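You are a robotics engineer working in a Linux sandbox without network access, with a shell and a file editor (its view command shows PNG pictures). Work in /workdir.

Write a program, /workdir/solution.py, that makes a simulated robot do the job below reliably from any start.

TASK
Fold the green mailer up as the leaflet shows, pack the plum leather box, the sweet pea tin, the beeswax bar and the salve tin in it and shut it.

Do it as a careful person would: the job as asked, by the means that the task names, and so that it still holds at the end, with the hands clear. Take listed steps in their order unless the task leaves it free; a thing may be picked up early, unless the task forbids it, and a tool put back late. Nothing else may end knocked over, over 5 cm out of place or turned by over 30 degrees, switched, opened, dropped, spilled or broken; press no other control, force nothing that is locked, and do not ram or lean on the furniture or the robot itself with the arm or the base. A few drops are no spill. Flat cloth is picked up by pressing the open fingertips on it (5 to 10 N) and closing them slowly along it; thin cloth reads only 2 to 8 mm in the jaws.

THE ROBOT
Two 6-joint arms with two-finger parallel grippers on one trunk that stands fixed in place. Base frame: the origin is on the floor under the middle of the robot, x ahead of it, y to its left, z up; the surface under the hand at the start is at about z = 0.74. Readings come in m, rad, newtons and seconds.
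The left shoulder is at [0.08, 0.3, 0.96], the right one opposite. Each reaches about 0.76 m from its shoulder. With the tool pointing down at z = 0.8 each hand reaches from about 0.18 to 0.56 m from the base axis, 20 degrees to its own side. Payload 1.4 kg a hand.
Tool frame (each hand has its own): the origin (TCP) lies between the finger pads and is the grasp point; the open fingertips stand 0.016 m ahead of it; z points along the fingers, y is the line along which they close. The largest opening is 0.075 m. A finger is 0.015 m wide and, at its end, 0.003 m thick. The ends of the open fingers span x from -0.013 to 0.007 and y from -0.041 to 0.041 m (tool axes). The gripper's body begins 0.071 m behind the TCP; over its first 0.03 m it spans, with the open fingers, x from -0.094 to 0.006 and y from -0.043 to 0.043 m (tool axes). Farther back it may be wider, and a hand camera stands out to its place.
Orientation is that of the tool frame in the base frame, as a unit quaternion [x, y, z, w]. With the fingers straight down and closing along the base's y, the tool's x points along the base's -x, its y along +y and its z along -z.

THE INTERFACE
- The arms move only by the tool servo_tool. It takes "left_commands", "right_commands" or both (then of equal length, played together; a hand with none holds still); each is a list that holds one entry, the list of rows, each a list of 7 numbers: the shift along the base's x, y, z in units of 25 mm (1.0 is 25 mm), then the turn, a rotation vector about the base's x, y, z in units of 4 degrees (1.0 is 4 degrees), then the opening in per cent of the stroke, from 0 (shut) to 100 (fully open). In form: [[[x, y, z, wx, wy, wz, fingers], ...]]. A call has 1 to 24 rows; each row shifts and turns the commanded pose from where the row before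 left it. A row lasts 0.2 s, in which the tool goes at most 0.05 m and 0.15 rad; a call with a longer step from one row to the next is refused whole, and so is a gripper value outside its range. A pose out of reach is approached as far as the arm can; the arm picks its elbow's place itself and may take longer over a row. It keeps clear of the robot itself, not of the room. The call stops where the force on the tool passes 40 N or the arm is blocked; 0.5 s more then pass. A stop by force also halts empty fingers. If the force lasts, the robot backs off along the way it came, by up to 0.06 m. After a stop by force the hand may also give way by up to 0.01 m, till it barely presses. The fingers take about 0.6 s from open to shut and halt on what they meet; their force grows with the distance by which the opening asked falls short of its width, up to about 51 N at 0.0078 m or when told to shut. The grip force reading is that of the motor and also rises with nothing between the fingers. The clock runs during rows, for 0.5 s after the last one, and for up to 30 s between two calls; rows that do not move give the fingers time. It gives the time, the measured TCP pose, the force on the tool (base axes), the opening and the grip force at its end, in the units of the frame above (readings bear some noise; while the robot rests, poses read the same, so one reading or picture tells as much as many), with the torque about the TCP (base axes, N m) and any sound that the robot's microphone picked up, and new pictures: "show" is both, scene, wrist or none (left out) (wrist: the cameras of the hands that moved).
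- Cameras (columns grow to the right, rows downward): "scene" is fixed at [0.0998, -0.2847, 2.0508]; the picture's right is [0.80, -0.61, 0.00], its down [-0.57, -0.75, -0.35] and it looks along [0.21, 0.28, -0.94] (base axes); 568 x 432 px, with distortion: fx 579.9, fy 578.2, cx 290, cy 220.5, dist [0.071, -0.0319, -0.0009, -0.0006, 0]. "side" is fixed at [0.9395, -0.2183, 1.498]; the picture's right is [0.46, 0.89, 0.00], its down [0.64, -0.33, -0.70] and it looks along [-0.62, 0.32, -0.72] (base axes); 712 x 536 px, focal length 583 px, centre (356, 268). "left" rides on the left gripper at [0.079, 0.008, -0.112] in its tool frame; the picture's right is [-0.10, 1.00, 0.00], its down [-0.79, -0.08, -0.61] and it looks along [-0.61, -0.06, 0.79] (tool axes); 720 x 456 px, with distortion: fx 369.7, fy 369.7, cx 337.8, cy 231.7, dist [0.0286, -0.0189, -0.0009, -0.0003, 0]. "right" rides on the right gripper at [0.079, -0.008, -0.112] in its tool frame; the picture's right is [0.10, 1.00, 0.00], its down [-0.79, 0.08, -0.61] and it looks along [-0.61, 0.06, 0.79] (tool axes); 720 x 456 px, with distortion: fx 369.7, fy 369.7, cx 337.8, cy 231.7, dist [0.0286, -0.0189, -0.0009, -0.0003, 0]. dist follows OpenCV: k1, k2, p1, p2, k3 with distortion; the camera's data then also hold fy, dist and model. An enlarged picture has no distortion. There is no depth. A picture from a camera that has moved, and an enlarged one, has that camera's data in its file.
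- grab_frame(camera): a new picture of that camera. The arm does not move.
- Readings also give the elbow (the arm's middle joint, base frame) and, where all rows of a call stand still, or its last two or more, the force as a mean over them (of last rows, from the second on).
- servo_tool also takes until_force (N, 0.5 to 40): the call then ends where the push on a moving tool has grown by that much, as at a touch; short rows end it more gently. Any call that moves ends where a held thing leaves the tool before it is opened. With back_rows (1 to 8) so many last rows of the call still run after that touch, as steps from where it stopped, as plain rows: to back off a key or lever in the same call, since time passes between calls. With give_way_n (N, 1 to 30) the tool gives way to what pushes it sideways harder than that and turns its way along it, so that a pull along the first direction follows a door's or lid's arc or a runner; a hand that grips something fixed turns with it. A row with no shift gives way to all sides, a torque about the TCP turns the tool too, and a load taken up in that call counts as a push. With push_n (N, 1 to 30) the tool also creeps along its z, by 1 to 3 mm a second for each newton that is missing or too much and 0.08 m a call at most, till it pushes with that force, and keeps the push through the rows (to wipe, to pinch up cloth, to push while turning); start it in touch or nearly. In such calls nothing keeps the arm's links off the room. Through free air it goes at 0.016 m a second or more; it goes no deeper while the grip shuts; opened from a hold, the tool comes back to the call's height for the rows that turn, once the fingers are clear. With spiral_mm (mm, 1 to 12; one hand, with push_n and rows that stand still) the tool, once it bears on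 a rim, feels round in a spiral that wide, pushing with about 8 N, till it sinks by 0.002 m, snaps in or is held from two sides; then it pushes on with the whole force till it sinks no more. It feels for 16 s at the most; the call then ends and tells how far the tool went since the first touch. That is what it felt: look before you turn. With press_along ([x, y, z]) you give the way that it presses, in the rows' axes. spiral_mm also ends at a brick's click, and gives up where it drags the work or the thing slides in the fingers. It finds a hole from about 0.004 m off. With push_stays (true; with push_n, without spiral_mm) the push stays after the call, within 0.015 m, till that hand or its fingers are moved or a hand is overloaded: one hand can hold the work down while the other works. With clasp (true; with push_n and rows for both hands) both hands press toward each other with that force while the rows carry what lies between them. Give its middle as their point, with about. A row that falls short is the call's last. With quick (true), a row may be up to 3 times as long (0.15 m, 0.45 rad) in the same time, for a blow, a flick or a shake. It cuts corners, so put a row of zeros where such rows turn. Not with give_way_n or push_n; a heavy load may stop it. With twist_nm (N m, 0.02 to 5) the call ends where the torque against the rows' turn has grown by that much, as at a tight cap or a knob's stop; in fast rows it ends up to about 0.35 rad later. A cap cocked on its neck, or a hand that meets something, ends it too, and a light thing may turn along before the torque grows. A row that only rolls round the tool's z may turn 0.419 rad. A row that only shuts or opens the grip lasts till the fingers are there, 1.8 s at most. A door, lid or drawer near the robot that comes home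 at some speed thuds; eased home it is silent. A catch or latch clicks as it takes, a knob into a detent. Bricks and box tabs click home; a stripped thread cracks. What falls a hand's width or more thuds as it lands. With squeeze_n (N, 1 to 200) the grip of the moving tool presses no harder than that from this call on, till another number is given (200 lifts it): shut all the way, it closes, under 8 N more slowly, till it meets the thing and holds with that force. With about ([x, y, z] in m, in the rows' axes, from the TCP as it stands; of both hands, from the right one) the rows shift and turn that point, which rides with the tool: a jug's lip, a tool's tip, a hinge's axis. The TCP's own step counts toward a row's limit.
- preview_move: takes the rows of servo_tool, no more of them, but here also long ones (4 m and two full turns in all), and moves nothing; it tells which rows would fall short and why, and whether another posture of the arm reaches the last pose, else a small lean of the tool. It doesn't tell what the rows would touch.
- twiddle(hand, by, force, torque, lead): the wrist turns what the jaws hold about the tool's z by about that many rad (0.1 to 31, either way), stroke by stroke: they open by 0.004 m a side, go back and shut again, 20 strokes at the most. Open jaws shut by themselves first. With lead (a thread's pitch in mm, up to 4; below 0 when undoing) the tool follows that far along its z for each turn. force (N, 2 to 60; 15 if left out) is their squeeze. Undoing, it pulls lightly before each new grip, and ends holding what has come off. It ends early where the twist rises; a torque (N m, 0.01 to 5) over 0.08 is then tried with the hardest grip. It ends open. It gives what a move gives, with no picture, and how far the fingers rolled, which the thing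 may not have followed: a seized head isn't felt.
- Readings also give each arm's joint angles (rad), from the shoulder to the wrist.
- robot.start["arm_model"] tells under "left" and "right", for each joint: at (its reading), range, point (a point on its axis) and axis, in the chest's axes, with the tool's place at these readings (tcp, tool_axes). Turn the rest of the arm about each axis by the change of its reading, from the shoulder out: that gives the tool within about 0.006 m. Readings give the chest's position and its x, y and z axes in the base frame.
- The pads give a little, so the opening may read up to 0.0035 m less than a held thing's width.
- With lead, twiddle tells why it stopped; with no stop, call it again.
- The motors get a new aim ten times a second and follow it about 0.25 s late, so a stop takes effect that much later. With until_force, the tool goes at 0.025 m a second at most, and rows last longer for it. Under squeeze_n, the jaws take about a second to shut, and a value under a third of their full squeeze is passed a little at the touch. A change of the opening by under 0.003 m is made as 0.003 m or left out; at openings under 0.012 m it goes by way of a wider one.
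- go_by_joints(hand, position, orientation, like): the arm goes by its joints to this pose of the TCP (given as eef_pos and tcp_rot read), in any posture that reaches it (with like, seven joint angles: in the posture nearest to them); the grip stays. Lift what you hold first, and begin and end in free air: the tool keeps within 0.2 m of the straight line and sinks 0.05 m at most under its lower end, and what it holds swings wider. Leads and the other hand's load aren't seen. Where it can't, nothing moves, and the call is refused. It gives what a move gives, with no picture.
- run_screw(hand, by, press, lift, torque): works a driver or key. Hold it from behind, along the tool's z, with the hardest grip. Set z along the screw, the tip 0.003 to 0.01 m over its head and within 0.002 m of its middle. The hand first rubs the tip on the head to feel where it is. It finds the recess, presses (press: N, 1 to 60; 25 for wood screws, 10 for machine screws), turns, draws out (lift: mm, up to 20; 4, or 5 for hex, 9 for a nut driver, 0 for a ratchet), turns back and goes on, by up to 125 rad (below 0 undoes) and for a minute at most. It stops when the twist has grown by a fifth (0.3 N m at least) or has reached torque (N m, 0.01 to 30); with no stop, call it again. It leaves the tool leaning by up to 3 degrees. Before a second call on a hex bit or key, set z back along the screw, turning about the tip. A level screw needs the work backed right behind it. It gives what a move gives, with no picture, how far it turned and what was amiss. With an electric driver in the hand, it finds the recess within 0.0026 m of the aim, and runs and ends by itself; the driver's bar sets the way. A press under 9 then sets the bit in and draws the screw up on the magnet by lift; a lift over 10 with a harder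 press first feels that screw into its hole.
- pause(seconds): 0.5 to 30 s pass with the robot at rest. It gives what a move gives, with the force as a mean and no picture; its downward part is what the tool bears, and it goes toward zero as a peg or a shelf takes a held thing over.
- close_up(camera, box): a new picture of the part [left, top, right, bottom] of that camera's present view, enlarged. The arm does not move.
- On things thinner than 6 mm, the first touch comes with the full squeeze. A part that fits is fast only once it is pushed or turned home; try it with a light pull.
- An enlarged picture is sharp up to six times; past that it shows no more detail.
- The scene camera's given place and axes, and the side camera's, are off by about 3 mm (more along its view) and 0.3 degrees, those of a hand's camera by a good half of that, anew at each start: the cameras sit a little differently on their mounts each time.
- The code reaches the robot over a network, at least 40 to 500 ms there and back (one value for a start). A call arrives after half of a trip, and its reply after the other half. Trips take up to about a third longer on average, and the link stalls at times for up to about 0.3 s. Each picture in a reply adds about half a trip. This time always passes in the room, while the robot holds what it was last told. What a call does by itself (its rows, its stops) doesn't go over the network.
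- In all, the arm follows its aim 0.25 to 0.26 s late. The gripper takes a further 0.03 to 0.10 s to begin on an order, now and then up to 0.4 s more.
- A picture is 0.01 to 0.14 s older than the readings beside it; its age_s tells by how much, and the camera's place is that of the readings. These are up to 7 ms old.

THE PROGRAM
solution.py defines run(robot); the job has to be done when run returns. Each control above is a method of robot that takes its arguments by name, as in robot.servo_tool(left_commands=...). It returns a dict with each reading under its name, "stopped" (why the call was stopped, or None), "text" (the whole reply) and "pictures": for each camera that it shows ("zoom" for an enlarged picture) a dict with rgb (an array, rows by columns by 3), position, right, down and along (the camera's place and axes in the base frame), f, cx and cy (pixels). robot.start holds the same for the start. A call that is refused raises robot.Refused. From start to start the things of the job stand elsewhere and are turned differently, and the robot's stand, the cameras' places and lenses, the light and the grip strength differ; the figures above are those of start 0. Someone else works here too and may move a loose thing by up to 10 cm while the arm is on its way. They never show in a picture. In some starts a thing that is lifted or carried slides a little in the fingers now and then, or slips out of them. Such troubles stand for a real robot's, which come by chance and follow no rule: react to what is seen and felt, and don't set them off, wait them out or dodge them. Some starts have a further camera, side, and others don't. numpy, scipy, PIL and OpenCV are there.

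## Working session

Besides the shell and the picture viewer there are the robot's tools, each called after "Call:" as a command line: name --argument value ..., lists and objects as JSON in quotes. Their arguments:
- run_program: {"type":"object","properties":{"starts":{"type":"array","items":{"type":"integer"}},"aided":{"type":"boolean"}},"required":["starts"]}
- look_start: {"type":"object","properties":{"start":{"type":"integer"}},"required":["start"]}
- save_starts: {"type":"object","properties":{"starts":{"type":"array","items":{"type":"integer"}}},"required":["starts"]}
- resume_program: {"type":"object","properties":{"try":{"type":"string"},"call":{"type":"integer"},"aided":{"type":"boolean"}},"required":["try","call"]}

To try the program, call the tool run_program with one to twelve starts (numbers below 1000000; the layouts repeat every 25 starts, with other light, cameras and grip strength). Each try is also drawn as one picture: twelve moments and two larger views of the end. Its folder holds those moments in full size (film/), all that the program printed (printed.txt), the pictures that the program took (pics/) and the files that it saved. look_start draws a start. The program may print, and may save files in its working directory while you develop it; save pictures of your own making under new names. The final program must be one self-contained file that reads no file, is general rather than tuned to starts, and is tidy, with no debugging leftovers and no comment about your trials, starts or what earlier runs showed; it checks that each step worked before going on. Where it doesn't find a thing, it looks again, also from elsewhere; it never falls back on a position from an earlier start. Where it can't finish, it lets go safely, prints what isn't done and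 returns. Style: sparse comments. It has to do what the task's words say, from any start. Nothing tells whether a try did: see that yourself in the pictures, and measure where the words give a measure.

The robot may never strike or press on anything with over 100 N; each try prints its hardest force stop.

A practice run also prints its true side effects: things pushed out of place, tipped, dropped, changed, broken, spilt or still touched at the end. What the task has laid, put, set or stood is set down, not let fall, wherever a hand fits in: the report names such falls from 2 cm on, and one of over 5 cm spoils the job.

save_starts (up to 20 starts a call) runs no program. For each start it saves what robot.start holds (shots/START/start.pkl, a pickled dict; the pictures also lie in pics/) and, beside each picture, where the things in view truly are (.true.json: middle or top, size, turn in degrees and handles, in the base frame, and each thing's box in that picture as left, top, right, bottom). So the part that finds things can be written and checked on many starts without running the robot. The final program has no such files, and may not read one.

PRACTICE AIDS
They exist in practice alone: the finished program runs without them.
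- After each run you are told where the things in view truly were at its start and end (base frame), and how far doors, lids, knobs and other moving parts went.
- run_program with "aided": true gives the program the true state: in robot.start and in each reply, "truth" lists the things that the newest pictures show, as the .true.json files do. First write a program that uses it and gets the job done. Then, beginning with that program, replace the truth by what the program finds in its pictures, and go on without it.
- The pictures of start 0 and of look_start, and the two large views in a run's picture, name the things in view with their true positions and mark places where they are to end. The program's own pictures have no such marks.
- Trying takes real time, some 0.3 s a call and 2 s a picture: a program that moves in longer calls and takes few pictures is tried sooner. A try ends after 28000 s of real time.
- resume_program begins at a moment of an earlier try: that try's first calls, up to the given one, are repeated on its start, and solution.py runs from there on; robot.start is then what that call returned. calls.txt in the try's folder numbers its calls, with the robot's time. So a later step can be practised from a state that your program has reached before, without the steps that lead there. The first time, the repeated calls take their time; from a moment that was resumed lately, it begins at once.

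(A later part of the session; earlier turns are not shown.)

```bash
cd /workdir; cat src/d_view.py src/e_motion.py src/f_sight.py
```

```text
CORNERS = np.array([[a, b, c] for a in (-1, 1) for b in (-1, 1) for c in (-1, 1)])


class View:
    """A picture with its camera, and its pixels sorted by colour."""

    def __init__(self, camera, picture, joints):
        self.camera, self.joints = camera, joints
        axes = np.c_[picture['right'], picture['down'], picture['along']]
        self.T = self.given = pose(Rot.from_matrix(axes).as_matrix(), picture['position'])
        self.f = np.array([picture['f'], picture.get('fy') or picture['f']])
        self.c = np.array([picture['cx'], picture['cy']]) - 0.5
        self.dist = np.zeros(5) if picture.get('dist') is None else np.array(picture['dist'], float)
        self.rgb = cv2.GaussianBlur(np.asarray(picture['rgb'], np.float32), (0, 0), 0.7)
        self.shape = self.rgb.shape[:2]
        r, g, b = cv2.split(self.rgb)
        self.tint = g - np.maximum(r, b)
        self.green = self.tint / (self.rgb.max(-1) + 12)
        self.hidden = np.zeros(self.shape, np.uint8)

    def pixels(self, X):
        """Pixels of points given in the camera's frame."""
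        z = np.maximum(X[..., 2], 0.004)
        x, y = X[..., 0] / z, X[..., 1] / z
        k1, k2, p1, p2, k3 = self.dist
        r2 = np.minimum(x * x + y * y, 1.8)
        g = 1 + r2 * (k1 + r2 * (k2 + r2 * k3))
        xy = np.stack([x * g + p1 * 2 * x * y + p2 * (r2 + 2 * x * x), y * g + p1 * (r2 + 2 * y * y) + p2 * 2 * x * y], -1)
        return xy * self.f + self.c

    def project(self, X):
        return self.pixels(apply(inv(self.T), X))

    def depth(self, X):
        return (X - self.T[:3, 3]) @ self.T[:3, 2]

    def sample(self, image, uv, outside=0):
        flat = np.ascontiguousarray(uv, np.float32).reshape(-1, 2)
        padded = np.resize(flat, (max(1, -(-len(flat) // 1000)), 1000, 2))
        got = cv2.remap(image, padded, None, cv2.INTER_LINEAR, borderMode=cv2.BORDER_CONSTANT, borderValue=outside)
        return got.reshape((-1,) + image.shape[2:])[:len(flat)].reshape(uv.shape[:-1] + image.shape[2:])

    def shows(self, uv):
        return self.sample(self.hidden, uv, 1) == 0

    def hide(self, balls, boxes):
        self.hidden[:] = 0
        for X, radii in balls:
            for uv, z, r in zip(self.project(X), self.depth(X), radii):
                if z > r + 0.03 and np.abs(uv).max() < 3000:
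                    cv2.circle(self.hidden, tuple(np.round(uv).astype(int)), int(self.f[0] * (1.15 * r + 0.003) / z), 1, -1)
        for T, half in boxes:
            X = apply(T, CORNERS * half)
            if self.depth(X).min() > 0.03:
                cv2.fillConvexPoly(self.hidden, cv2.convexHull(np.clip(self.project(X), -9e3, 9e3).astype(np.int32)), 1)

    def edges(self, poses, names):
        """For each panel: the points where its face should be seen to end, and the way out in the picture."""
        eye, found = self.T[:3, 3], []
        for name in names:
            panel, T = PANELS[name], poses[name]
            spots = panel.spots + CARD * EZ * (apply(inv(T), eye)[2] > 0)
            X, out = apply(T, spots), panel.normals @ T[:3, :3].T
            sight = eye - X
            sight /= np.linalg.norm(sight, axis=1)[:, None]
            uv, scale = self.project(X), self.f[0] / np.maximum(self.depth(X), 0.01)
            along = np.cross(T[:3, 2], out)
            t = self.project(X + 0.001 * along) - uv
            n = np.c_[t[:, 1], -t[:, 0]] / (np.linalg.norm(t, axis=1)[:, None] + 1e-9)
            n *= np.where(((self.project(X + 0.001 * out) - uv) * n).sum(1) < 0, -1, 1)[:, None]
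            ok = (self.depth(X) > 0.04) & self.shows(uv) & (np.abs(sight @ T[:3, 2]) * scale > 70)
            across = np.cross(along, sight)
            across *= (np.sign((across * out).sum(1)) / (np.linalg.norm(across, axis=1) + 1e-9))[:, None]
            rim = np.abs((across @ T[:3, 2])) * CARD * scale * ((sight * out).sum(1) > 0) * panel.cut
            found.append((name, spots[ok], X[ok], uv[ok], n[ok], across[ok] / scale[ok, None], rim[ok]))
        edges = []
        for name, spots, X, uv, n, pixel, rim in found:
            if len(X):
                front = first_hit(eye, np.r_[X - 2 * pixel, X + 2.5 * pixel], poses, name).reshape(2, -1)
                ok = (front.min(0) > 0.998) & ((rim > 1.3) | (front[1] == np.inf))
                edges.append((name, spots[ok], uv[ok], n[ok]))
        return edges

    def green_ends(self, uv, n, reach):
        """How far along n the nearest end of the green lies; nan where there is none within reach."""
        most = int(reach.max())
        offsets = np.arange(-most - 3, most + 4)
        line = uv[:, None] + offsets[:, None] * n[:, None]
        green, tint, clear = self.sample(self.green, line), self.sample(self.tint, line), self.shows(line)
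        drop = tint[:, 2:-4] - tint[:, 4:-2]
        before, after = np.maximum(green[:, :-6], green[:, 1:-5]), np.minimum(green[:, 4:-2], green[:, 5:-1])
        good = (before > 0.06) & (after < 0.45 * before) & clear[:, :-6] & clear[:, 6:] & (drop > 3)
        good[:, 1:-1] &= (drop[:, 1:-1] >= drop[:, :-2]) & (drop[:, 1:-1] > drop[:, 2:])
        good[:, [0, -1]] = False
        good &= np.abs(offsets[3:-3]) <= reach[:, None]
        k = np.clip(np.where(good, np.abs(offsets[3:-3]), 1e3).argmin(1), 1, 2 * most - 1)
        a, b, c = (drop[np.arange(len(k)), k + d] for d in (-1, 0, 1))
        return np.where(good.any(1), offsets[k + 3] + 0.5 * (a - c) / np.minimum(a - 2 * b + c, -1e-6), np.nan)


def twists(axes, points):
    return np.c_[axes, np.cross(points, axes)]


def slides(axes):
    return np.c_[np.zeros((len(axes), 3)), axes]


def nudge(T, d):
    return T @ pose(rot(d[3:], 1), d[:3])


class Belief:
    """What is known of the joints' offsets, the cameras' places, the mailer's place and its fold angles."""

    def __init__(self):
        def mount(shift, turn):
            return [shift / 1000] * 3 + [rad(turn)] * 3

        parts = {'place': [0.015, 0.015, rad(3)], 'scene': mount(6, 0.35), 'side': mount(6, 0.35)}
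        for hand in HANDS:
            parts.update({hand + ' joints': rad([1, 1, 1.3, 2, 2, 2]), hand: mount(1.7, 0.2), hand + ' play': mount(0.6, 0.12)})
        parts.update({name: [rad(0.1)] for name in FOLDS})
        ends = np.cumsum([len(part) for part in parts.values()])
        self.at = {name: slice(end - len(part), end) for (name, part), end in zip(parts.items(), ends)}
        self.first = np.concatenate(list(parts.values()))
        self.x, self.P = np.zeros(ends[-1]), np.diag(self.first ** 2)

    def __getitem__(self, name):
        return self.x[self.at[name]]

    def set(self, name, value, sigma):
        at = self.at[name]
        self.x[at], self.P[at], self.P[:, at] = value, 0, 0
        self.P[at, at] = np.diag(np.broadcast_to(np.square(sigma), at.stop - at.start))

    def loosen(self, name, sigma):
        at = self.at[name]
        self.P[at, at] += np.diag(np.broadcast_to(np.square(sigma), at.stop - at.start))

    def doubt(self, name):
        return np.sqrt(np.diag(self.P)[self.at[name]])

    @property
    def M(self):
        x, y, yaw = self['place']
        return pose(rot(EZ, yaw), (x, y, TABLE_Z))

    @property
    def angles(self):
        return {name: deg(self[name][0]) for name in FOLDS}

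    def poses(self, changes=None):
        return panel_poses(self.M, {**self.angles, **(changes or {})})

    def tool(self, hand, q):
        return joint_frames(hand, q + self[hand + ' joints'])[0]

    def aim(self, view):
        """Put the view's camera where it is believed to be; returns how each unknown moves the world in it."""
        camera, moves = view.camera, np.zeros((len(self.x), 6))
        if camera in HANDS:
            q = view.joints[camera]
            T, points, axes = joint_frames(camera, q + self[camera + ' joints'])
            view.T = nudge(T @ inv(joint_frames(camera, q)[0]) @ view.given, self[camera] + self[camera + ' play'])
            moves[self.at[camera + ' joints']] = -twists(axes, points)
        else:
            view.T = nudge(view.given, self[camera])
        axes = view.T[:3, :3].T
        for name in (camera, camera + ' play'):
            if name in self.at:
                moves[self.at[name]] = -np.r_[slides(axes), twists(axes, view.T[:3, 3])]
        moves[self.at['place']] = np.r_[slides([EX, EY]), twists([EZ], self.M[:3, 3])]
        return moves

    def rows(self, view, moves, poses, name, spots, n):
        X = apply(poses[name], spots)
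        uv = view.project(X)
        slope = np.stack([((view.project(X + 1e-4 * e) - uv) * n).sum(1) / 1e-4 for e in np.eye(3)], 1)
        moves = moves.copy()
        for fold in PANELS[name].chain:
            T = poses[fold]
            moves[self.at[fold]] = twists([T[:3, :3] @ PANELS[fold].axis], apply(T, PANELS[fold].point))
        return np.c_[np.cross(X, slope), slope] @ moves.T, np.hypot(0.6, 0.0004 * np.linalg.norm(slope, axis=1))

    def fit(self, views, schedule=(1, 0.7, 0.5, 0.3, 0.17, 0.08, 0, 0)):
        """Fit all unknowns to the card's edges; returns for each panel how many were expected and found."""
        for hand in HANDS:
            self.set(hand + ' play', 0, self.first[self.at[hand + ' play']])
        prior, root = self.x.copy(), np.linalg.cholesky(self.P + 1e-14 * np.eye(len(self.x)))
        H, u = np.eye(len(prior)), np.zeros(len(prior))
        for share in schedule:
            poses, parts, tally = self.poses(), [], {name: np.zeros(2) for name in PANELS}
            for view in views:
                moves = self.aim(view)
                for name, spots, uv, n in view.edges(poses, PANELS):
                    if len(spots):
                        J, noise = self.rows(view, moves, poses, name, spots, n)
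                        J = J @ root
                        reach = np.clip(2.5 * share * np.linalg.norm(J, axis=1), 2 + 2 * noise, 55)
                        off = view.green_ends(uv, n, reach)
                        ok = np.isfinite(off)
                        tally[name] += len(ok), (np.abs(off[ok]) < 2.5 * noise[ok]).sum()
                        parts.append((J[ok], off[ok], np.maximum(noise, reach / 5)[ok]))
            if not parts:
                break
            J, off, scale = (np.concatenate(part) for part in zip(*parts))
            step = np.zeros(len(u))
            for _ in range(6):
                w = 0.25 / (scale ** 2 + (off - J @ step) ** 2)
                H = J.T @ (w[:, None] * J) + np.eye(len(u))
                step = np.linalg.solve(H, J.T @ (w * off) - u)
            u += step
            self.x = prior + root @ u
        self.P = root @ np.linalg.solve(H, root.T)
        for view in views:
            self.aim(view)
        return tally

    def probes(self, view):
        """Points that should look green (+1) and points round them that should not (-1), in the mailer's frame."""
        poses = self.poses()
        inner = [apply(poses[name], (panel.spots - 0.008 * panel.normals)[::4]) for name, panel in PANELS.items() if 'top' not in name]
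        outer = [apply(poses[name], (panel.spots + 0.012 * panel.normals)[::3]) for name, panel in PANELS.items()]
        inner, outer = np.concatenate(inner), np.concatenate(outer)
        outer = outer[first_hit(view.T[:3, 3], outer, poses) == np.inf]
        weights = np.r_[np.full(len(inner), 1 / len(inner)), np.full(len(outer), -1 / max(len(outer), 1))]
        return apply(inv(self.M), np.r_[inner, outer]), weights

    def search(self, views, span, turn):
        """Move the mailer to where its shape covers the green best; returns how well, from -1 to 1."""
        for step in (0.016, 0.004):
            shifts = np.arange(-span, span + 1e-6, step)
            shifts = np.stack(np.meshgrid(shifts, shifts, [0]), -1).reshape(-1, 1, 3)
            turns = steps(-turn, turn, 5 * step)
            score, seen = np.zeros((2, len(turns), len(shifts)))
            for view in views:
                X, weights = self.probes(view)
                green = np.clip(view.green / 0.05 - 1, -1, 1) * (view.hidden == 0)
                for k, angle in enumerate(turns):
                    uv = view.project(apply(self.M @ pose(rot(EZ, angle)), X) + shifts)
                    score[k] += view.sample(green, uv) @ weights
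                    seen[k] += view.shows(uv) @ np.abs(weights)
            k, best = np.unravel_index((score / np.sqrt(seen + 0.3)).argmax(), score.shape)
            self.x[self.at['place']] += (*shifts[best, 0, :2], turns[k])
            span, turn = step, 5 * step
        return score[k, best] / (seen[k, best] + 0.1)

    def scan(self, views, fold):
        """Set a fold to the angle at which the most of its edges are seen."""
        now, doubt = deg(self[fold][0]), deg(self.doubt(fold)[0])
        names = [name for name, panel in PANELS.items() if fold in panel.chain]
        angles, scores = steps(max(now - 3 * doubt, -20), min(now + 3 * doubt, 180), 3), []
        for angle in angles:
            poses, score = self.poses({fold: angle}), -((angle - now) / doubt) ** 2 / 2
            for view in views:
                edges = view.edges(poses, names)
                if sum(len(edge[1]) for edge in edges):
                    X = np.concatenate([apply(poses[name], spots) for name, spots, _, _ in edges])
                    uv, n = (np.concatenate([edge[k] for edge in edges]) for k in (2, 3))
                    reach = 2 + 0.002 * view.f[0] / view.depth(X)
                    off = np.nan_to_num(view.green_ends(uv, n, reach), nan=99)
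                    score += (np.maximum(1 - (off / reach) ** 2, 0) - 0.4).sum()
            scores.append(score)
        self.set(fold, rad(angles[np.argmax(scores)]), rad(min(doubt, 4)))


def friction(hand, q):
    """How far each joint stops short of its aim."""
    T, points, axes = joint_frames(hand, q)
    masses = ((1.4, points[1:3].mean(0)), (1.0, points[2:4].mean(0)), (0.45, points[4]), (0.9, apply(T, (-0.044, 0, -0.09))))
    load = sum(np.cross(centre - points[1], 9.81 * mass * EZ) @ axes[1] for mass, centre in masses)
    return np.array([0.007, 0.005 + 0.0021 * abs(load), 0.015, 0.012, 0.014, 0.011])


class Aim:
    """A wanted true tool pose, with the jaws' opening and the force that the fingertips are to exert."""

    def __init__(self, T, gap=None, push=(0, 0, 0)):
        self.T, self.gap, self.push = T, gap, np.array(push, float)


class Arm:
    """Turns wanted poses into commands that allow for the joints' offsets, friction and softness."""

    def __init__(self, hand, reading, belief):
        self.hand, self.belief = hand, belief
        self.read(reading)
        self.restart(STROKE)

    def read(self, reading):
        self.q = np.delete(reading[self.hand + '_joint angles'], 2)
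        self.gap = reading[self.hand + '_finger_gap']
        self.force = np.array(reading[self.hand + '_ft_force'])

    def restart(self, gap):
        self.wanted, self.way, self.trim = self.q.copy(), np.zeros(6), np.zeros(6)
        self.sent, self.aim = joint_frames(self.hand, self.q)[0], Aim(self.T, gap)

    @property
    def T(self):
        return self.belief.tool(self.hand, self.q)

    def command(self, aim):
        q = solve_joints(self.hand, aim.T) - self.belief[self.hand + ' joints']
        moved = q - self.wanted
        self.way = np.clip(self.way + moved / 0.002, -1, 1)
        self.trim = self.trim * np.exp(-np.abs(moved) / 0.03)
        self.wanted, self.aim = q, aim
        q = q + self.way * friction(self.hand, q) + self.trim + give(self.hand, q, aim.push)
        return joint_frames(self.hand, np.clip(q, Q_MIN + 0.01, Q_MAX - 0.01))[0]

    def correct(self):
        """Lean on each joint that has stuck short of its place."""
        miss = self.wanted - self.q
        off = np.abs(miss) > np.array([1.5, 1.5, 1.5, 3, 3, 8]) / 1000
        turned = off & (np.sign(miss) != self.way)
        self.trim = np.where(turned, 0, self.trim + off * np.clip(miss, -0.012, 0.012))
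        self.way = np.where(off, np.sign(miss), self.way)

    def rows_to(self, T, gap, n):
        rows, self.sent = [row(self.sent, T, gap, n)] * n, T
        return rows


def row(A, B, gap, parts=1):
    shift, turn = (B[:3, 3] - A[:3, 3]) / 0.025, deg(rotvec(B[:3, :3] @ A[:3, :3].T)) / 4
    return [float(v) for v in (*shift / parts, *turn / parts, np.clip(100 * gap / STROKE, 0, 100))]


def spread(last, path, step, turn):
    """One aim a row along a list of aims, at an even pace."""
    aims = [last]
    for aim in path:
        aims.append(Aim(aim.T, aims[-1].gap if aim.gap is None else aim.gap, aim.push))
    lengths = [max(d / step, a / turn, np.linalg.norm(A.push - B.push) / 8, 0.01)
               for A, B in zip(aims, aims[1:]) for d, a in [distance(A.T, B.T)]]
    marks = np.r_[0, np.cumsum(lengths)]

    def at(share):
        k = min(np.searchsorted(marks, share * marks[-1] - 1e-9), len(lengths))
        A, B, t = aims[k - 1], aims[k], (share * marks[-1] - marks[k - 1]) / lengths[k - 1]
        return Aim(between(A.T, B.T, t), B.gap, A.push + t * (B.push - A.push))

    return marks[-1], at


class Rig:
    def __init__(self, robot):
        self.robot, self.belief = robot, Belief()
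        self.arms = {hand: Arm(hand, robot.start, self.belief) for hand in HANDS}

    def call(self, control, **arguments):
        reply = getattr(self.robot, control)(**arguments)
        if 'left_joint angles' in reply:
            for arm in self.arms.values():
                arm.read(reply)
        return reply

    def move(self, paths, step=0.025, turn=0.11, rest=0, **options):
        """Take the hands together along their lists of aims."""
        saved = {hand: dict(vars(arm)) for hand, arm in self.arms.items()}
        paths = {hand: spread(self.arms[hand].aim, path, step, turn) for hand, path in paths.items()}
        count = int(np.ceil(max(length for length, _ in paths.values())))
        rows, sent = {hand: [] for hand in paths}, {hand: [] for hand in HANDS}
        for share in np.r_[np.arange(1, count + 1) / count, np.ones(rest)]:
            goals = {hand: self.arms[hand].command(at(share)) for hand, (_, at) in paths.items()}
            n = int(np.ceil(max(max(d / 0.049, a / 0.148, 1) for hand, T in goals.items()
                                for d, a in [distance(self.arms[hand].sent, T)])))
            for hand, T in goals.items():
                rows[hand] += self.arms[hand].rows_to(T, self.arms[hand].aim.gap, n)
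            for hand, arm in self.arms.items():
                sent[hand] += [arm.sent] * n
        if not self.allowed({hand: np.array(poses) for hand, poses in sent.items()}, saved):
            for hand, arm in self.arms.items():
                vars(arm).update(saved[hand])
            raise Failure('the arms would come too near each other')
        for first in range(0, len(sent['left']), 24):
            reply = self.call('servo_tool', **{hand + '_commands': [r[first:first + 24]] for hand, r in rows.items()}, **options)
            if reply['stopped'] or 'out of reach' in reply['text']:
                for hand in paths:
                    self.realign(hand, reply['stopped'])
                raise Failure(f"a hand was held up ({reply['stopped'] or 'out of reach'})")

    def allowed(self, sent, saved):
        """Where the way is tight, ask the robot whether it would follow it."""
        balls = {hand: body(hand, solve_joints(hand, poses), self.arms[hand].aim.gap, COARSE) for hand, poses in sent.items()}
        room = apart(*balls.values())
        for X, radii in balls.values():
            room = np.minimum(room, stand_room(X, radii))
        tight = [k for k in np.argsort(room)[:8] if room[k] < 0.012]
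        if not tight:
            return True
        rows = {}
        for hand, poses in sent.items():
            picked = [saved[hand]['sent'], *poses[sorted({*tight, *range(0, max(tight), len(poses) // 15 + 1)})]]
            rows[hand + '_commands'] = [[row(A, B, self.arms[hand].aim.gap) for A, B in zip(picked, picked[1:])]]
        return 'fall short' not in self.call('preview_move', **rows)['text']

    def realign(self, hand, stopped):
        arm = self.arms[hand]
        T = joint_frames(hand, arm.q)[0]
        if not stopped:
            with suppress(self.robot.Refused):
                self.call('go_by_joints', hand=hand, position=T[:3, 3].tolist(),
                          orientation=Rot.from_matrix(T[:3, :3]).as_quat().tolist())
        arm.restart(arm.aim.gap)
        arm.sent = T

    def settle(self, hands, within=0.002, tries=2):
        for _ in range(tries):
            late = [hand for hand in hands if distance(self.arms[hand].T, self.arms[hand].aim.T)[0] > within]
            if not late:
                return
            for hand in late:
                self.arms[hand].correct()
            self.move({hand: [self.arms[hand].aim] for hand in late})


class Sight(Rig):
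    """Keeps the belief up to date from pictures."""

    def __init__(self, robot):
        super().__init__(robot)
        self.things, self.fixtures, self.fixed = {}, [], {}

    def view(self, camera, picture):
        view = View(camera, picture, {hand: arm.q for hand, arm in self.arms.items()})
        self.belief.aim(view)
        balls = [body(hand, arm.q + self.belief[hand + ' joints'], arm.gap, FINE) for hand, arm in self.arms.items()]
        view.hide([(X[0], radii) for X, radii in balls], STAND[:1] + list(self.things.values()))
        return view

    def grab(self, camera):
        return self.view(camera, self.call('grab_frame', camera=camera)['pictures'][camera])

    def zoom(self, camera, points):
        """An enlarged view of these points by a fixed camera."""
        whole = self.fixed[camera]
        uv, size = whole.project(points), np.array(whole.shape[::-1])
        half = np.clip((np.ptp(uv, axis=0) / size).max() + 0.06, 0.17, 1) * size / 2
        middle = np.clip((uv.min(0) + uv.max(0)) / 2, half, size - half)
        box = [int(v) for v in (*(middle - half), *(middle + half))]
        return self.view(camera, self.call('close_up', camera=camera, box=box)['pictures']['zoom'])

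    def outline(self):
        return np.concatenate([apply(T, PANELS[name].spots[::6]) for name, T in self.belief.poses().items()])

    def look(self, cameras=None, folds=()):
        """Refit the mailer to new pictures, after a search over the angles of the folds named."""
        views = [self.grab(camera) if camera in HANDS else self.zoom(camera, self.outline())
                 for camera in cameras or (*self.fixed, *HANDS)]
        for fold in folds:
            self.belief.scan(views, fold)
        return self.belief.fit(views)
```

```bash
cd /workdir; cat src/g_work.py src/h_job.py src/x_base.py exp.py; cat dev.py t5.py t6.py
```

```text
def facing(z, x):
    z = unit(z)
    x = unit(x - z * (z @ x))
    return np.c_[x, np.cross(z, x), z]


def by_tip(R, point, tip=TIP):
    return pose(R, point - R @ tip)


def upright(most):
    return ORIENTATIONS[-ORIENTATIONS[:, 2, 2] > np.cos(rad(most))]


DIRECTIONS = np.array([unit(d) for d in product((-1, -0.4, 0, 0.4, 1), repeat=3) if max(map(abs, d)) == 1])
HOLD, PRY, SPAN = 20, 5, 0.07
STEPWISE = False
SQUEEZE = 15


def crease(fold, angle):
    """About the torque that bends a crease on."""
    return PANELS[fold].length * (0.75 + angle / 400)


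HOLDING = np.array([rot(EZ, rad(turn)) @ DOWN @ rot(EY, rad(lean)) for turn in range(0, 360, 30) for lean in (-12, 0, 12)])
PARKED = {hand: Aim(pose(facing(-EZ, np.array([-0.5, s, 0])), (0.31, 0.3 * s, 0.93)), 0.04) for hand, s in SIDE.items()}


class Work(Sight):
    def space(self, changes=None):
        return Space(self.belief.poses(changes), self.fixtures + list(self.things.values()))

    def ways(self, goals, state):
        """Clear ways for the hands, taken in the order given, or None."""
        now, ways = {hand: arm.aim for hand, arm in self.arms.items()}, {}
        for hand, goal in goals.items():
            other, gap = now[OTHER[hand]], max(now[hand].gap, goal.gap)
            alone = self.space(state)
            space = alone.beside(OTHER[hand], other.T, other.gap, other.push)
            if space.cost(hand, goal.T[None], gap)[0] > alone.cost(hand, goal.T[None], gap)[0] + TIGHT:
                return None
            way = route(hand, now[hand].T, goal.T, gap, space)
            if not way:
                return None
            ways[hand] = [Aim(T, goal.gap if k > len(way) // 3 else now[hand].gap) for k, T in enumerate(way)] + [goal]
            now[hand] = goal
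        return ways

    def together(self, ways):
        balls = []
        for hand, way in ways.items():
            at = spread(self.arms[hand].aim, way, 0.045, 0.135)[1]
            balls.append(body(hand, solve_joints(hand, np.array([at(t).T for t in np.arange(1, 20) / 20])), STROKE, COARSE))
        return apart(*balls).min() > ARM_MARGIN

    def arrange(self, goals, state=None, last=False):
        """Bring the hands to these aims through free space."""
        goals = {hand: goal for hand, goal in goals.items() if max(distance(self.arms[hand].aim.T, goal.T)) > 1e-4}
        if not goals:
            return
        ways = self.ways(goals, state) or len(goals) > 1 and self.ways(dict(reversed(goals.items())), state)
        if not ways:
            if last:
                raise Failure('there is no clear way for the hands')
            self.arrange(PARKED, state, True)
            return self.arrange(goals, state, True)
        for batch in [ways] if len(ways) > 1 and self.together(ways) else [dict([way]) for way in ways.items()]:
            self.move(batch, 0.045, 0.135)

    def flat(self, *moving):
        """The large panels that lie on the table and stay there while these folds are made."""
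        angles = self.belief.angles
        return [name for name, panel in PANELS.items() if name.split()[-1] in ('floor', 'back', 'lid', 'outer', 'inner')
                and all(abs(angles[fold]) < 3 and fold not in moving for fold in panel.chain)]

    def holder(self, hand, names, spaces, line):
        """The best pose in which an open hand holds the mailer down, near the line (point, direction) of a push."""
        M, poses = self.belief.M, self.belief.poses()
        grid = np.array([(x, y, CARD) for x in np.arange(-0.05, 0.26, 0.025) for y in np.arange(-0.224, 0.23, 0.032)])
        T = M @ by_tip(HOLDING[None], grid[:, None]).reshape(-1, 4, 4)
        for jaw in (1, -1):
            tips = T[:, :3] @ (0, jaw * SPAN / 2, TIP[2], 1)
            T = T[np.min([PANELS[name].beyond(apply(inv(poses[name]), tips)[:, :2]) for name in names], 0) < -0.01]
        aside = np.cross(T[:, :3, 3] - line[0], line[1])[:, 2]
        wish = (aside / 0.04) ** 2 + (deg(np.arccos(-T[:, 2, 2])) / 6) ** 2
        strokes = np.stack([pose(p=0.035 * EZ) @ T] + [T] * len(spaces), 1)
        best, worst = choose(hand, strokes, [Station(spaces[0], SPAN)] + [Station(space, SPAN, -HOLD * EZ) for space in spaces], wish)
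        return T[best], worst, wish[best]

    def way_off(self, hand, T, gap, space, length=0.03):
        """The shift that takes a hand most freely away from where it touches."""
        lengths = np.array([0.25, 0.5, 1]) * length
        poses = pose(p=DIRECTIONS[:, None] * lengths[:, None]) @ T
        cost = space.cost(hand, poses.reshape(-1, 4, 4), gap, 0.009).reshape(poses.shape[:2])
        return length * DIRECTIONS[(cost.sum(1) + 3 * DIRECTIONS @ T[:3, 2]).argmin()]

    def plan_pry(self, fold, hand, name, spots, way, angle, clear):
        M, gap = self.belief.M, 0.05
        out, along = M[:3, :3] @ way, M[:3, :3] @ np.cross(EZ, way)
        states = [{fold: a} for a in steps(0, angle, 10)]
        frames, strokes, wish = [self.belief.poses(state)[name] for state in states], [], []
        for spot, jaw, lean in product(spots, (1, -1), range(-12, 13, 4)):
            R = rot(along, rad(5)) @ facing(-EZ, jaw * along) @ rot(EY, rad(lean))
            tip = TIP + (0.006 * np.sign(lean), jaw * gap / 2, 0)
            edge = [apply(T, spot) for T in frames]
            points = [edge[0] + clear * out + 0.035 * EZ, edge[0] + clear * out] + edge
            strokes.append(by_tip(R, np.array(points), tip))
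            wish.append((lean / 3) ** 2)
        stations = [Station(self.space(), gap)] * 2 + [Station(self.space(state), gap, -PRY * out) for state in states]
        best, worst = choose(hand, np.array(strokes), stations, wish)
        if worst > TIGHT:
            return None
        path = strokes[best]
        spaces = [s.space.beside(hand, T, gap, s.push) for s, T in zip(stations, path)]
        hold, tight, aside = self.holder(OTHER[hand], self.flat(fold), spaces, (path[2, :3, 3], out))
        if tight > TIGHT:
            return None
        return worst + tight + aside + wish[best], hand, path, gap, hold, way

    def press_down(self, hand, T, force):
        return [Aim(shifted(T, 0.004 * EZ), SPAN), Aim(T, SPAN, -force * EZ)]

    def pry(self, edges, angle, clear=0.012):
        """Lift a flat fold by the friction of a finger pad against one of the edges (fold, hand, panel, spots, way out)."""
        plans = [(*plan, edge[0]) for edge in edges for plan in [self.plan_pry(*edge, angle, clear)] if plan]
        if not plans:
            raise Failure(f'no hand can get at the edge of the {edges[0][2]}')
        _, hand, path, gap, hold, out, fold = min(plans, key=lambda plan: plan[0])
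        arm, other, before = self.arms[hand], OTHER[hand], self.belief.M
        self.arrange({hand: Aim(path[0], gap), other: Aim(shifted(hold, 0.035 * EZ), SPAN)})
        self.look([hand])
        path, hold = (self.belief.M @ inv(before) @ T for T in (path, hold))
        out = self.belief.M[:3, :3] @ out
        self.move({hand: [Aim(shifted(path[1], 0.008 * EZ))], other: [Aim(shifted(hold, 0.012 * EZ))]}, 0.015)
        self.settle([hand])
        self.move({hand: [Aim(path[1], gap, -2 * EZ)], other: self.press_down(other, hold, HOLD)}, 0.006)
        self.move({hand: [Aim(path[2], gap, -1.5 * EZ), Aim(path[2], gap, -EZ - PRY * out)]}, 0.005, rest=1)
        miss = arm.T[:3, 3] - path[2, :3, 3]
        if abs(miss @ out) < 0.011:
            axis = self.belief.M[:3, :3] @ PANELS[fold].axis
            lift = crease(fold, 20) * rad(angle) / np.linalg.norm(np.diff(path[2:, :3, 3], axis=0), axis=1).sum()
            arc = [Aim(shifted(T, miss), gap, rot(axis, rad(a)) @ (min(a / 10, 1) * lift * EZ - PRY * out))
                   for T, a in zip(path[2:], steps(0, angle, 10))]
            if STEPWISE:
                for aim in arc[1:]:
                    self.move({hand: [aim]}, 0.008)
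                    self.report()
            else:
                self.move({hand: arc[1:]}, 0.008)
            self.report()
            self.creased({fold: angle})
        T = arm.aim.T
        self.move({hand: [Aim(shifted(T, 0.003 * out)), Aim(shifted(T, clear * out + 0.012 * EZ)), Aim(shifted(T, clear * out + 0.035 * EZ))]}, 0.012)
        self.let_go(other)
        return fold

    def hoist(self, hand, wall, angle):
        """Start a wall's fold by taking its raised ear by both edges and turning it."""
        ear, s, way = f'{hand} {wall} ear', SIDE[hand], -PANELS[wall].axis[1]
        before, arm, other = self.belief.M, self.arms[hand], OTHER[hand]
        angles = steps(0, angle, 12)
        turns = np.array([hinge(PANELS[wall].point, PANELS[wall].axis, rad(a)) for a in angles])
        leans = range(-12, 13, 4)
        grips = [by_tip(rot(EX, rad(lean)) @ facing(-EZ, x * EY), mm(100 * way, 135 * s, 3.3 + 0.1 * abs(lean)))
                 for x in (1, -1) for lean in leans]
        strokes = np.array([before @ np.concatenate([[shifted(T, 0.03 * EZ)], turns @ T]) for T in grips])
        stations = [Station(self.space(), STROKE)] + [Station(self.space({wall: a}), 0.061) for a in angles]
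        best, worst = choose(hand, strokes, stations, [(lean / 5) ** 2 for lean in leans] * 2)
        path = strokes[best]
        spaces = [station.space.beside(hand, T, STROKE) for station, T in zip(stations, path)]
        hold, tight, _ = self.holder(other, self.flat(wall), spaces, (path[1, :3, 3], before[:3, 0]))
        log('hoist', best, worst, tight)
        if max(worst, tight) > TIGHT:
            raise Failure(f'no hand can take the {ear}')
        self.arrange({hand: Aim(path[0], STROKE), other: Aim(shifted(hold, 0.035 * EZ), SPAN)})
        self.look([hand])
        path, hold = (self.belief.M @ inv(before) @ T for T in (path, hold))
        self.move({hand: [Aim(shifted(path[1], 0.014 * EZ))], other: [Aim(shifted(hold, 0.012 * EZ))]}, 0.015)
        self.settle([hand], 0.003)
        self.move({hand: [Aim(path[1], STROKE, -1.5 * EZ)], other: self.press_down(other, hold, 12)}, 0.006)
        self.move({hand: [Aim(path[1], 0, -EZ)]}, rest=3, squeeze_n=SQUEEZE)
        self.report()
        if arm.gap > 0.05:
            self.move({hand: [Aim(T, 0, EZ) for T in path[2:]]}, 0.01, 0.07)
            self.report()
            self.creased({wall: angle})
        T = arm.aim.T
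        self.move({hand: [Aim(T, STROKE)]}, squeeze_n=200)
        self.move({hand: [Aim(shifted(T, -0.035 * T[:3, 2]))]}, 0.015)
        self.let_go(other)

    def let_go(self, hand):
        T = self.arms[hand].aim.T
        self.move({hand: [Aim(T), Aim(shifted(T, 0.035 * EZ))]}, 0.02)

    def creased(self, state):
        for fold, angle in state.items():
            self.belief.set(fold, max(self.belief[fold][0], rad(0.58 * (angle - 12))), rad(3 + angle / 25))

    def behind(self, hand, name, spot, frame):
        """Puts the shut fingers, however they are turned, against a panel's outer face with their tips at the spot."""
        centres, radii, jaws = FINE[hand]
        near = (jaws != 0) & (centres[:, 2] > -0.03)
        centres, radii = centres[near] - TIP, radii[near]

        def place(R):
            X = centres @ R.transpose(0, 2, 1) @ frame[:3, :3]
            over = PANELS[name].beyond((X[..., :2] + spot[:2]).reshape(-1, 2)).reshape(X.shape[:2]) < 0.003
            sink = np.where(over, X[..., 2] + radii, 0).max(1)
            points = apply(frame, spot) - sink[:, None] * frame[:3, 2]
            return by_tip(R, points), (sink / 0.005) ** 2 + 8 * (1 + R[:, 2, 2]) ** 2 + 4 * (1 - R[:, :, 2] @ frame[:3, 2])

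        return place

    def plan_push(self, hand, name, spot, states, held, supports):
        frames = [self.belief.poses(state)[name] for state in states]
        points, stations = np.array([apply(T, spot) for T in frames]), []
        for k, (state, frame) in enumerate(zip(states, frames)):
            a, b = max(k - 1, 0), max(k, 1)
            work = sum(crease(fold, state[fold]) * rad(states[b][fold] - states[a][fold]) for fold in state)
            push = min(k, 1) * work / np.linalg.norm(points[b] - points[a]) * frame[:3, 2]
            stations.append(Station(self.space(state), 0, push, self.behind(hand, name, spot, frame)))
        line = points[0], unit((points[-1] - points[0]) * (1, 1, 0))
        other = OTHER[hand]
        guess = [s.space.beside(hand, by_tip(facing(f[:3, 2] * 0.3 - EZ - 0.6 * SIDE[hand] * EY, -EX), p), 0)
                 for s, f, p in zip(stations[:held], frames, points)]
        hold, tight, aside = self.holder(other, supports, guess, line)
        for k, station in enumerate(stations):
            station.space = station.space.beside(other, *((hold, SPAN, -HOLD * EZ) if k < held else (PARKED[other].T, 0)))
        path, worst = steer(hand, stations)
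        if path is None:
            return None
        spaces = [s.space.beside(hand, T, 0, s.push) for s, T in zip(stations[:held], path)]
        hold, tight, aside = self.holder(other, supports, spaces, line)
        if max(worst, tight) > TIGHT:
            return None
        return worst + tight + aside, hand, [Aim(T, 0, s.push) for T, s in zip(path, stations)], hold

    def push(self, spots, states, held=None, supports=('floor',), press=0.0):
        """Fold through the states with shut fingertips at one of the spots (hand, panel, point).

        The other hand holds the mailer down for the first held states."""
        held, plans = held or len(states), []
        for hand, name, spot in spots:
            plan = self.plan_push(hand, name, spot, states, held, supports)
            plans += [plan] if plan else []
            if plan and plan[0] < 20:
                break
        if not plans:
            raise Failure(f'no hand can get behind the {spots[0][1]}')
        _, hand, path, hold = min(plans, key=lambda plan: plan[0])
        other, before = OTHER[hand], self.belief.M
        off = self.way_off(hand, path[0].T, 0, self.space().beside(other, hold, SPAN))
        self.arrange({hand: Aim(shifted(path[0].T, off), 0), other: Aim(shifted(hold, 0.035 * EZ), SPAN)})
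        self.look([hand])
        change = self.belief.M @ inv(before)
        path, hold = [Aim(change @ aim.T, 0, aim.push) for aim in path], change @ hold
        self.move({hand: path[:1], other: self.press_down(other, hold, HOLD)}, 0.008)
        self.move({hand: path[1:held]}, 0.014)
        if held < len(path):
            self.report()
            self.let_go(other)
            self.arrange({other: PARKED[other]}, states[held - 1], True)
            self.move({hand: path[held:]}, 0.014)
        last = path[-1]
        if press:
            self.move({hand: [Aim(last.T, 0, last.push + press * unit(last.push))]}, rest=1)
        self.report()
        self.creased(states[-1])
        rests = self.belief.angles
        back = [aim for aim, state in zip(path, states) if any(state[fold] > rests[fold] - 25 for fold in state)]
        end = back[0].T
        off = self.way_off(hand, end, 0, self.space().beside(other, self.arms[other].aim.T, 0))
        self.move({hand: [Aim(aim.T) for aim in back[::-1]] + [Aim(shifted(end, off))]}, 0.025)
        if held == len(path):
            self.let_go(other)


class Job(Work):
    def find_mailer(self, views):
        belief = self.belief
        belief.set('place', (0.38, 0, 0), belief.first[belief.at['place']])
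        if belief.search(views, 0.208, rad(45)) < 0.4:
            return False
        seen, found = sum(belief.fit(views).values())
        return found > max(40, 0.5 * seen)

    def lookouts(self, turn, lean, height, aside):
        """Clear poses from which the hands' cameras see the blank."""
        middle, space, aims = apply(self.belief.M, (0.03, 0, 0)), self.space(), {}
        for hand, s in SIDE.items():
            R = rot(EZ, -s * rad(turn)) @ DOWN @ rot(EY, rad(lean[0])) @ rot(EX, s * rad(lean[1]))
            wanted = middle + 0.11 * R[:, 0] * (1, 1, 0) + (0, s * aside, height)
            offsets = np.array(list(product(steps(-0.1, 0.1, 0.025), s * steps(0, 0.12, 0.03), (0, 0.03))))
            T = pose(R, wanted + offsets)
            cost = space.cost(hand, T, SPAN, 0.012) + 1e3 * (s * (T[:, 1, 3] - middle[1] / 2) < 0.12)
            aims[hand] = Aim(T[(cost + 100 * np.linalg.norm(offsets, axis=1)).argmin()], SPAN)
            space = space.beside(hand, aims[hand].T, SPAN)
        return aims

    def survey(self):
        pictures = self.robot.start['pictures']
        self.fixed = {camera: self.view(camera, pictures[camera]) for camera in ('scene', 'side') if camera in pictures}
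        if not self.find_mailer([self.fixed['scene']]):
            self.move({hand: [Aim(shifted(arm.T, 0.03 * EZ)), PARKED[hand]] for hand, arm in self.arms.items()})
            if not self.find_mailer([self.grab(camera) for camera in self.fixed]):
                raise Failure('the flat mailer was not found')
        else:
            self.belief.fit([self.view(camera, picture) for camera, picture in pictures.items() if camera != 'scene'])
        M = self.belief.M
        self.fixtures = [(M @ pose(rot(EY, rad(27)), (0.335, 0, 0)) @ pose(p=(0.1, 0, 0.1)), mm(100, 500, 260)),
                         (M @ pose(p=(0.1, -0.65, 0)), mm(400, 200, 150))]
        for arm in self.arms.values():
            arm.aim = Aim(arm.T, STROKE)
        for lookout in ((100, (10, 10), 0.1, 0.06), (30, (0, -14), 0.13, 0.08), (85, (-12, 0), 0.08, 0.03)):
            self.arrange(self.lookouts(*lookout))
            self.look(HANDS)


import pickle, os, time, traceback
np.set_printoptions(suppress=True, precision=3, linewidth=200)
LOG = open('log.txt', 'w')
def log(*a):
    print(*a, file=LOG, flush=True)
SHORT = lambda k: k.replace('left ', 'L').replace('right ', 'R').replace(' wall', '').replace('wall ', '').replace('lid wing', 'wing').replace('front ear', 'fe').replace('back ear', 'be').replace('lid tuck', 'tuck').replace(' flap', '')
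LONG = {SHORT(n): n for n in FOLDS}
ITEM_NAMES = ('plum leather box', 'sweet pea tin', 'beeswax bar', 'salve tin')
def tool(down, across):
    z = unit(down); x = unit(np.asarray(across, float) - z * (z @ across))
    return np.c_[x, np.cross(z, x), z]
class _P(pickle.Pickler):
    def persistent_id(s, o):
        if isinstance(o, type) and globals().get(o.__name__) is o: return o.__name__
class _U(pickle.Unpickler):
    def persistent_load(s, n): return globals()[n]
class X(Job):
    cheat = False
    def __init__(s, robot):
        s.n = 0; s.fing = {}; s.ang = {}; s.data = []; s.t = 0; s.trueM = None; s.true = {}; s.seen = set()
        super().__init__(robot)
        s.note(robot.start); log('wall clock', time.strftime('%X'))
    def note(s, r):
        for t in r.get('truth') or []:
            s.true[t['name']] = t
            if 'now' in t and t['name'].startswith('green'): s.ang[SHORT(t['name'][13:])] = t['now']; s.seen.add(SHORT(t['name'][13:]))
            if t['name'] == 'green mailer': s.trueM = pose(rot(EZ, rad(t['yaw'] + 90)), t['centre'][:2] + [.74]); s.tilt = t['tilt']; s.truez = t['centre'][2]
    def true_things(s):
        for n in ITEM_NAMES:
            if n in s.true: t = s.true[n]; s.things[n] = pose(rot(EZ, rad(t['yaw'])), t['centre']), np.array(t['size']) / 2
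    def show_truth(s, tag, belief=True):
        if s.trueM is None:
            log('  ', tag, s.n, f'{s.t:.0f}s', s.belief['place'], ' '.join(f'{SHORT(k)}:{v:.0f}' for k, v in s.belief.angles.items() if abs(v) > .6)); return
        b = s.belief.angles
        log('  ', tag, s.n, f'{s.t:.0f}s', 'dM', (apply(inv(s.M), s.trueM[:3, 3])[:2] * 1000).round(1).tolist(), round(deg(rotvec(s.trueM[:3, :3] @ s.M[:3, :3].T))[2], 1), f'tilt{s.tilt}' if s.tilt else '',
            ' '.join(f"{k}:{v:.0f}{'' if k in s.seen else '?'}" + (f'({b[LONG[k]]:.0f})' if k in LONG and abs(b[LONG[k]] - v) > 1.5 else '') for k, v in sorted(s.ang.items()) if abs(v) > .6 or k in LONG and abs(b[LONG[k]]) > 1.5))
        s.seen = set()
    def adopt(s):
        s.belief.set('place', (*s.trueM[:2, 3], heading(s.trueM)), [1e-3, 1e-3, .01])
        for k, v in s.ang.items():
            if k in LONG: s.belief.set(LONG[k], rad(v), .01)
    def look(s, cameras=None, folds=()):
        tally = super().look(cameras, folds)
        s.show_truth('LOOK ' + str(sum(tally.values()).astype(int).tolist()))
        if s.cheat: s.adopt()
        return tally
    def report(s):
        s.zoom('side' if 'side' in s.fixed else 'scene', s.outline()); s.show_truth('MID')
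        for h, a in s.arms.items():
            if np.abs(a.aim.push).max() > .5 and a.aim.push[2] > -15:
                d = solve_joints(h, a.sent) - a.q
                tau = STIFFNESS * (d - a.way * friction(h, a.q)); J = np.array([give(h, a.q, e) * STIFFNESS for e in np.eye(3)]); w = 1 / (STIFFNESS * friction(h, a.q))
                F = np.linalg.lstsq(J.T * w[:, None], tau * w, rcond=None)[0]
                log('      force', h, (F @ s.M[:3, :3]).round(1), 'ff', (a.aim.push @ s.M[:3, :3]).round(1))
    M = property(lambda s: s.belief.M)
    def checkpoint(s, name):
        d = dict(s.__dict__); d.pop('robot'); d['data'] = []
        _P(open(f'ck_{name}.pkl', 'wb')).dump(d); log('CHECKPOINT', name, s.n, f't={s.t}', time.strftime('%X'), f'cpu {time.process_time():.0f}')
    @classmethod
    def restore(c, robot, f):
        s = c.__new__(c); s.__dict__.update(_U(open('/workdir/runs/' + f, 'rb')).load()); s.robot = robot; s.n0 = s.n
        return s
    def call(s, control, **k):
        before = {h: a.q.copy() for h, a in s.arms.items()}
        s.n += 1
        r = super().call(control, **k); s.t = r.get('time', s.t); s.note(r)
        if control == 'servo_tool':
            extra = [l[:150] for l in r['text'].split('\n') if not l.startswith(('time', 'left_', 'right_', 'chest', 'left joints', 'right joints', 'truth', 'stopped')) and l]
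            log(s.n, f'{s.t:.0f}s', *[f"{h[0]} {s.tip(h).round().astype(int).tolist()} e{((a.T[:3,3]-a.aim.T[:3,3])@s.M[:3,:3]*1000).round(0).astype(int).tolist()} F{a.force.round().astype(int).tolist()} g{a.gap*1000:.0f}" for h, a in s.arms.items() if h + '_commands' in k], (r['stopped'] or '')[:90], extra or '')
            for h, a in s.arms.items():
                if h + '_commands' in k:
                    s.data.append(dict(n=s.n, h=h, q=a.q, before=before[h], cmd=solve_joints(h, a.sent), wanted=a.wanted, way=a.way, push=a.aim.push, rows=k[h + '_commands'][0], F=a.force))
            pickle.dump(s.data, open('data.pkl', 'wb'))
        return r
    def tip(s, h):
        return (apply(inv(s.M) @ s.arms[h].T, (0, s.fing.get(h, 0) * s.arms[h].gap / 2, .016)) * 1000).round(1)
    def at(s, p, R, f=0, gap=.075, push=(0, 0, 0)):
        a = Aim(s.M @ pose(R, np.array(p) / 1000 - R @ np.array([0, f * gap / 2, .016])), gap, s.M[:3, :3] @ push); a.f = f
        return a
    def go(s, left=None, right=None, settle=False, **k):
        P = {h: v if isinstance(v, list) else [v] for h, v in (('left', left), ('right', right)) if v is not None}
        for h, v in P.items():
            for a in v:
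                s.fing[h] = getattr(a, 'f', 0)
                if joint_room(solve_joints(h, a.T)) < .02: log('   TIGHT', h, solve_joints(h, a.T))
        r = s.move(P, **k)
        if settle: s.settle(P)
        return r
def guard(f):
    def run(robot):
        try: f(robot)
        except Exception:
            log(traceback.format_exc()[-900:])
        log('END', time.strftime('%X'), f'cpu {time.process_time():.0f}')
    return run
@guard
def run(robot):
    x=X(robot); x.true_things()
    x.survey(); x.checkpoint('survey')
    for k in range(3):
        x.belief.loosen('place',[.002,.002,.01])
        ear=x.pry([(h+' back ear',h,h+' back ear',[mm(a,s*166.6,0) for a in (88,96,104)],s*EY) for h,s in SIDE.items()],34)
        x.belief.loosen('place',[.003,.003,.02]); x.belief.loosen(ear,rad(6))
        x.look(folds=[ear]); x.belief.set(ear,rad(x.ang[SHORT(ear)]),.01); x.checkpoint('pry')
        if x.belief.angles[ear]>6: break
    else: return
    x.hoist(ear.split()[0],'back',36)
    x.belief.loosen('place',[.003,.003,.02]); x.belief.loosen(ear,rad(3)); x.belief.loosen('back',rad(5))
    x.look(folds=['back']); x.belief.set('back',rad(x.ang['back']),.01); x.checkpoint('hoist')
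    if x.belief.angles['back']<6: return
    S=[{'back':a} for a in steps(x.belief.angles['back']-1,165,13)]
    x.push([(h,h+' wing',mm(208,s*132,0)) for h,s in SIDE.items()],S,9,press=1)
    x.belief.loosen('place',[.005,.005,.04]); x.belief.loosen('back',rad(10)); x.belief.loosen('lid',rad(3))
    x.look(folds=['back']); x.checkpoint('back')
import sys,glob,pickle,json,time
from util import load,truth,Image
for _f in sorted(glob.glob('/workdir/src/[a-w]_*.py')):
    exec(compile(open(_f).read(),_f,'exec'))
np.set_printoptions(suppress=True,precision=3,linewidth=200)
def true_M(s):
    T=truth(s);m=T['green mailer'];c=np.array(m['centre']);a=rad(m['yaw']+90)
    return pose(rot(EZ,a),(c[0],c[1],.74))
def grid(ims,cols,w=None,out='/workdir/pics/a.png'):
    w=w or ims[0].shape[1];h=int(w*ims[0].shape[0]/ims[0].shape[1])
    ims=[cv2.resize(i,(w,h),interpolation=cv2.INTER_AREA) for i in ims]
    while len(ims)%cols: ims.append(ims[0]*0)
    Image.fromarray(np.vstack([np.hstack(ims[i:i+cols]) for i in range(0,len(ims),cols)])).save(out)
def draw(panels,hands,centre,az=-35,el=30,size=.6,boxes=(),W=480,text=''):
    """orthographic sketch; hands: list of (hand,T,gap)"""
    f=np.array([np.cos(rad(el))*np.cos(rad(az)),np.cos(rad(el))*np.sin(rad(az)),-np.sin(rad(el))]);r=unit(np.cross(f,EZ));d=np.cross(f,r)
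    P=lambda X:np.round(np.c_[(X-centre)@r,(X-centre)@d]*W/size+(W/2,W*.45)).astype(np.int32)
    im=np.full((W*3//4,W,3),235,np.uint8);items=[]
    for n,T in panels.items():
        X=apply(T,np.c_[PANELS[n].rings[0],np.zeros(len(PANELS[n].rings[0]))]);items.append(((X.mean(0)-centre)@f+(1 if X[:,2].max()<.745 else 0),'p',X,abs(T[:3,2]@unit([.3,.5,.8]))))
    for T,h in list(boxes)+STAND[:1]:
        C=apply(T,np.array([[a,b,c] for a in(-1,1) for b in(-1,1) for c in(-1,1)])*h);items.append((-9,'b',C,0))
    for h,T,g in hands:
        X,rr=body(h,solve_joints(h,T),g,FINE)
        for x,a in zip(X[0],rr): items.append(((x-centre)@f,'s',x[None],(a,h)))
    for _,k,X,e in sorted(items,key=lambda i:-i[0]):
        if k=='p': cv2.fillPoly(im,[P(X)],(40,int(110+90*e),60));cv2.polylines(im,[P(X)],True,(0,60,0),1)
        elif k=='b':
            U=P(X)
            for i in range(8):
                for j in (1,2,4):
                    if not i&j: cv2.line(im,tuple(U[i]),tuple(U[i|j]),(120,120,120),1)
        else:
            cv2.circle(im,tuple(P(X)[0]),max(1,int(e[0]*W/size)),(200,120,110) if e[1]=='left' else (110,130,210),-1);cv2.circle(im,tuple(P(X)[0]),max(1,int(e[0]*W/size)),(60,60,60),1)
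    cv2.putText(im,text,(4,14),0,.45,(0,0,0))
    return im
def overlay(v,poses,marks=True):
    im=np.clip(255*(v.rgb/255)**.75,0,255).astype(np.uint8).copy()
    im[v.hidden>0,2]=170
    for name,p in PANELS.items():
        X=apply(poses[name],np.c_[p.rings[0],np.full(len(p.rings[0]),CARD*(apply(inv(poses[name]),v.T[:3,3])[2]>0))])
        if v.depth(X).min()>.01 and not marks: cv2.polylines(im,[np.round(v.project(X)*16).astype(np.int32)],True,(255,255,0),1,cv2.LINE_AA,4)
    if marks:
      for name,sp,uv,n in v.edges(poses,PANELS):
        if not len(sp): continue
        off=v.green_ends(uv,n,np.full(len(uv),4.))
        for u,o in zip(uv,off): cv2.circle(im,tuple(np.round(u).astype(int)),1,(255,255,0) if abs(o)<2 else (255,0,0),-1)
    return im
def start_views(s):
    st=pickle.load(open(f'/workdir/shots/{s}/start.pkl','rb'))
    J={h:np.delete(st[h+'_joint angles'],2) for h in HANDS}
    return {c:View(c,p,J) for c,p in st['pictures'].items()}
def hide(b,v,gaps=(.075,.075)):
    b.aim(v)
    v.hide([(lambda X,r:(X[0],r))(*body(h,v.joints[h]+b[h+' joints'],g,FINE)) for h,g in zip(HANDS,gaps)],STAND[:1])
from dev import *
class Fake:
    def __init__(s,st): s.start=pickle.load(open(f'shots/{st}/start.pkl','rb'))
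def job(st):
    w=Job(Fake(st));M=true_M(st);w.belief.set('place',(*M[:2,3],heading(M)),.001)
    w.fixtures = [(M @ pose(rot(EY, rad(27)), (0.335, 0, 0)) @ pose(p=(0.1, 0, 0.1)), mm(100, 500, 260)),(M @ pose(p=(0.1, -0.65, 0)), mm(400, 200, 150))]
    for n,t in truth(st).items():
        if n in ('plum leather box', 'sweet pea tin', 'beeswax bar', 'salve tin'): w.things[n]=pose(rot(EZ, rad(t['yaw'])), t['centre']), np.array(t['size']) / 2
    return w
if __name__=='__main__':
  ims=[]
  for st in range(25):
    w=job(st);M=w.belief.M;row=[];t=time.time()
    for h,s in SIDE.items():
        a=w.plan_pry('back',h,h+' wing',[mm(x,s*155.2,0) for x in (200,214,228)],s*EY,35,.012)
        row.append(a and (round(a[0]),round(deg(np.arccos(-a[2][0][2,2]))),(apply(inv(M),a[4][:3,3])*1000).round().astype(int).tolist()))
    print(st,M[:2,3],round(deg(heading(M))),row,round(time.time()-t,1))
    if st in (0,8,20):
        for L in ((30, (0, -14), 0.13, 0.08), (85, (-12, 0), 0.08, 0.03), (100, (14, 14), 0.09, 0.05)):
            A={h:w.lookout(h,*L) for h in HANDS};print('   ',[deg(solve_joints(h,A[h].T)).round() for h in HANDS])
            ims.append(draw(w.belief.poses(),[(h,A[h].T,.07) for h in HANDS],M[:3,3]+.1*EZ,az=180,el=60,size=.9))
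  grid(ims,3)
from t5 import *
log=print
import dev; dev.log=print
class Stop(Exception): pass
for st in range(25):
    w=job(st);M=w.belief.M;row=[];t=time.time()
    def stop(*a,**k): raise Stop
    w.arrange=stop
    dev.log=lambda *a: row.append([round(float(v)) for v in a[1:]])
    for h,s in SIDE.items():
        ear=h+' back ear'
        a=w.plan_pry(ear,h,ear,[mm(x,s*166.6,0) for x in (88,96,104)],s*EY,34,.012)
        row.append(a and (round(a[0]),round(deg(np.arccos(-a[2][0][2,2])))))
        w.belief.set(ear,rad(11),.01)
        try: w.hoist(h,'back',36)
        except (Stop,Failure): pass
        w.belief.set(ear,0,.01)
    print(st,M[:2,3],round(deg(heading(M))),row,round(time.time()-t,1))
```

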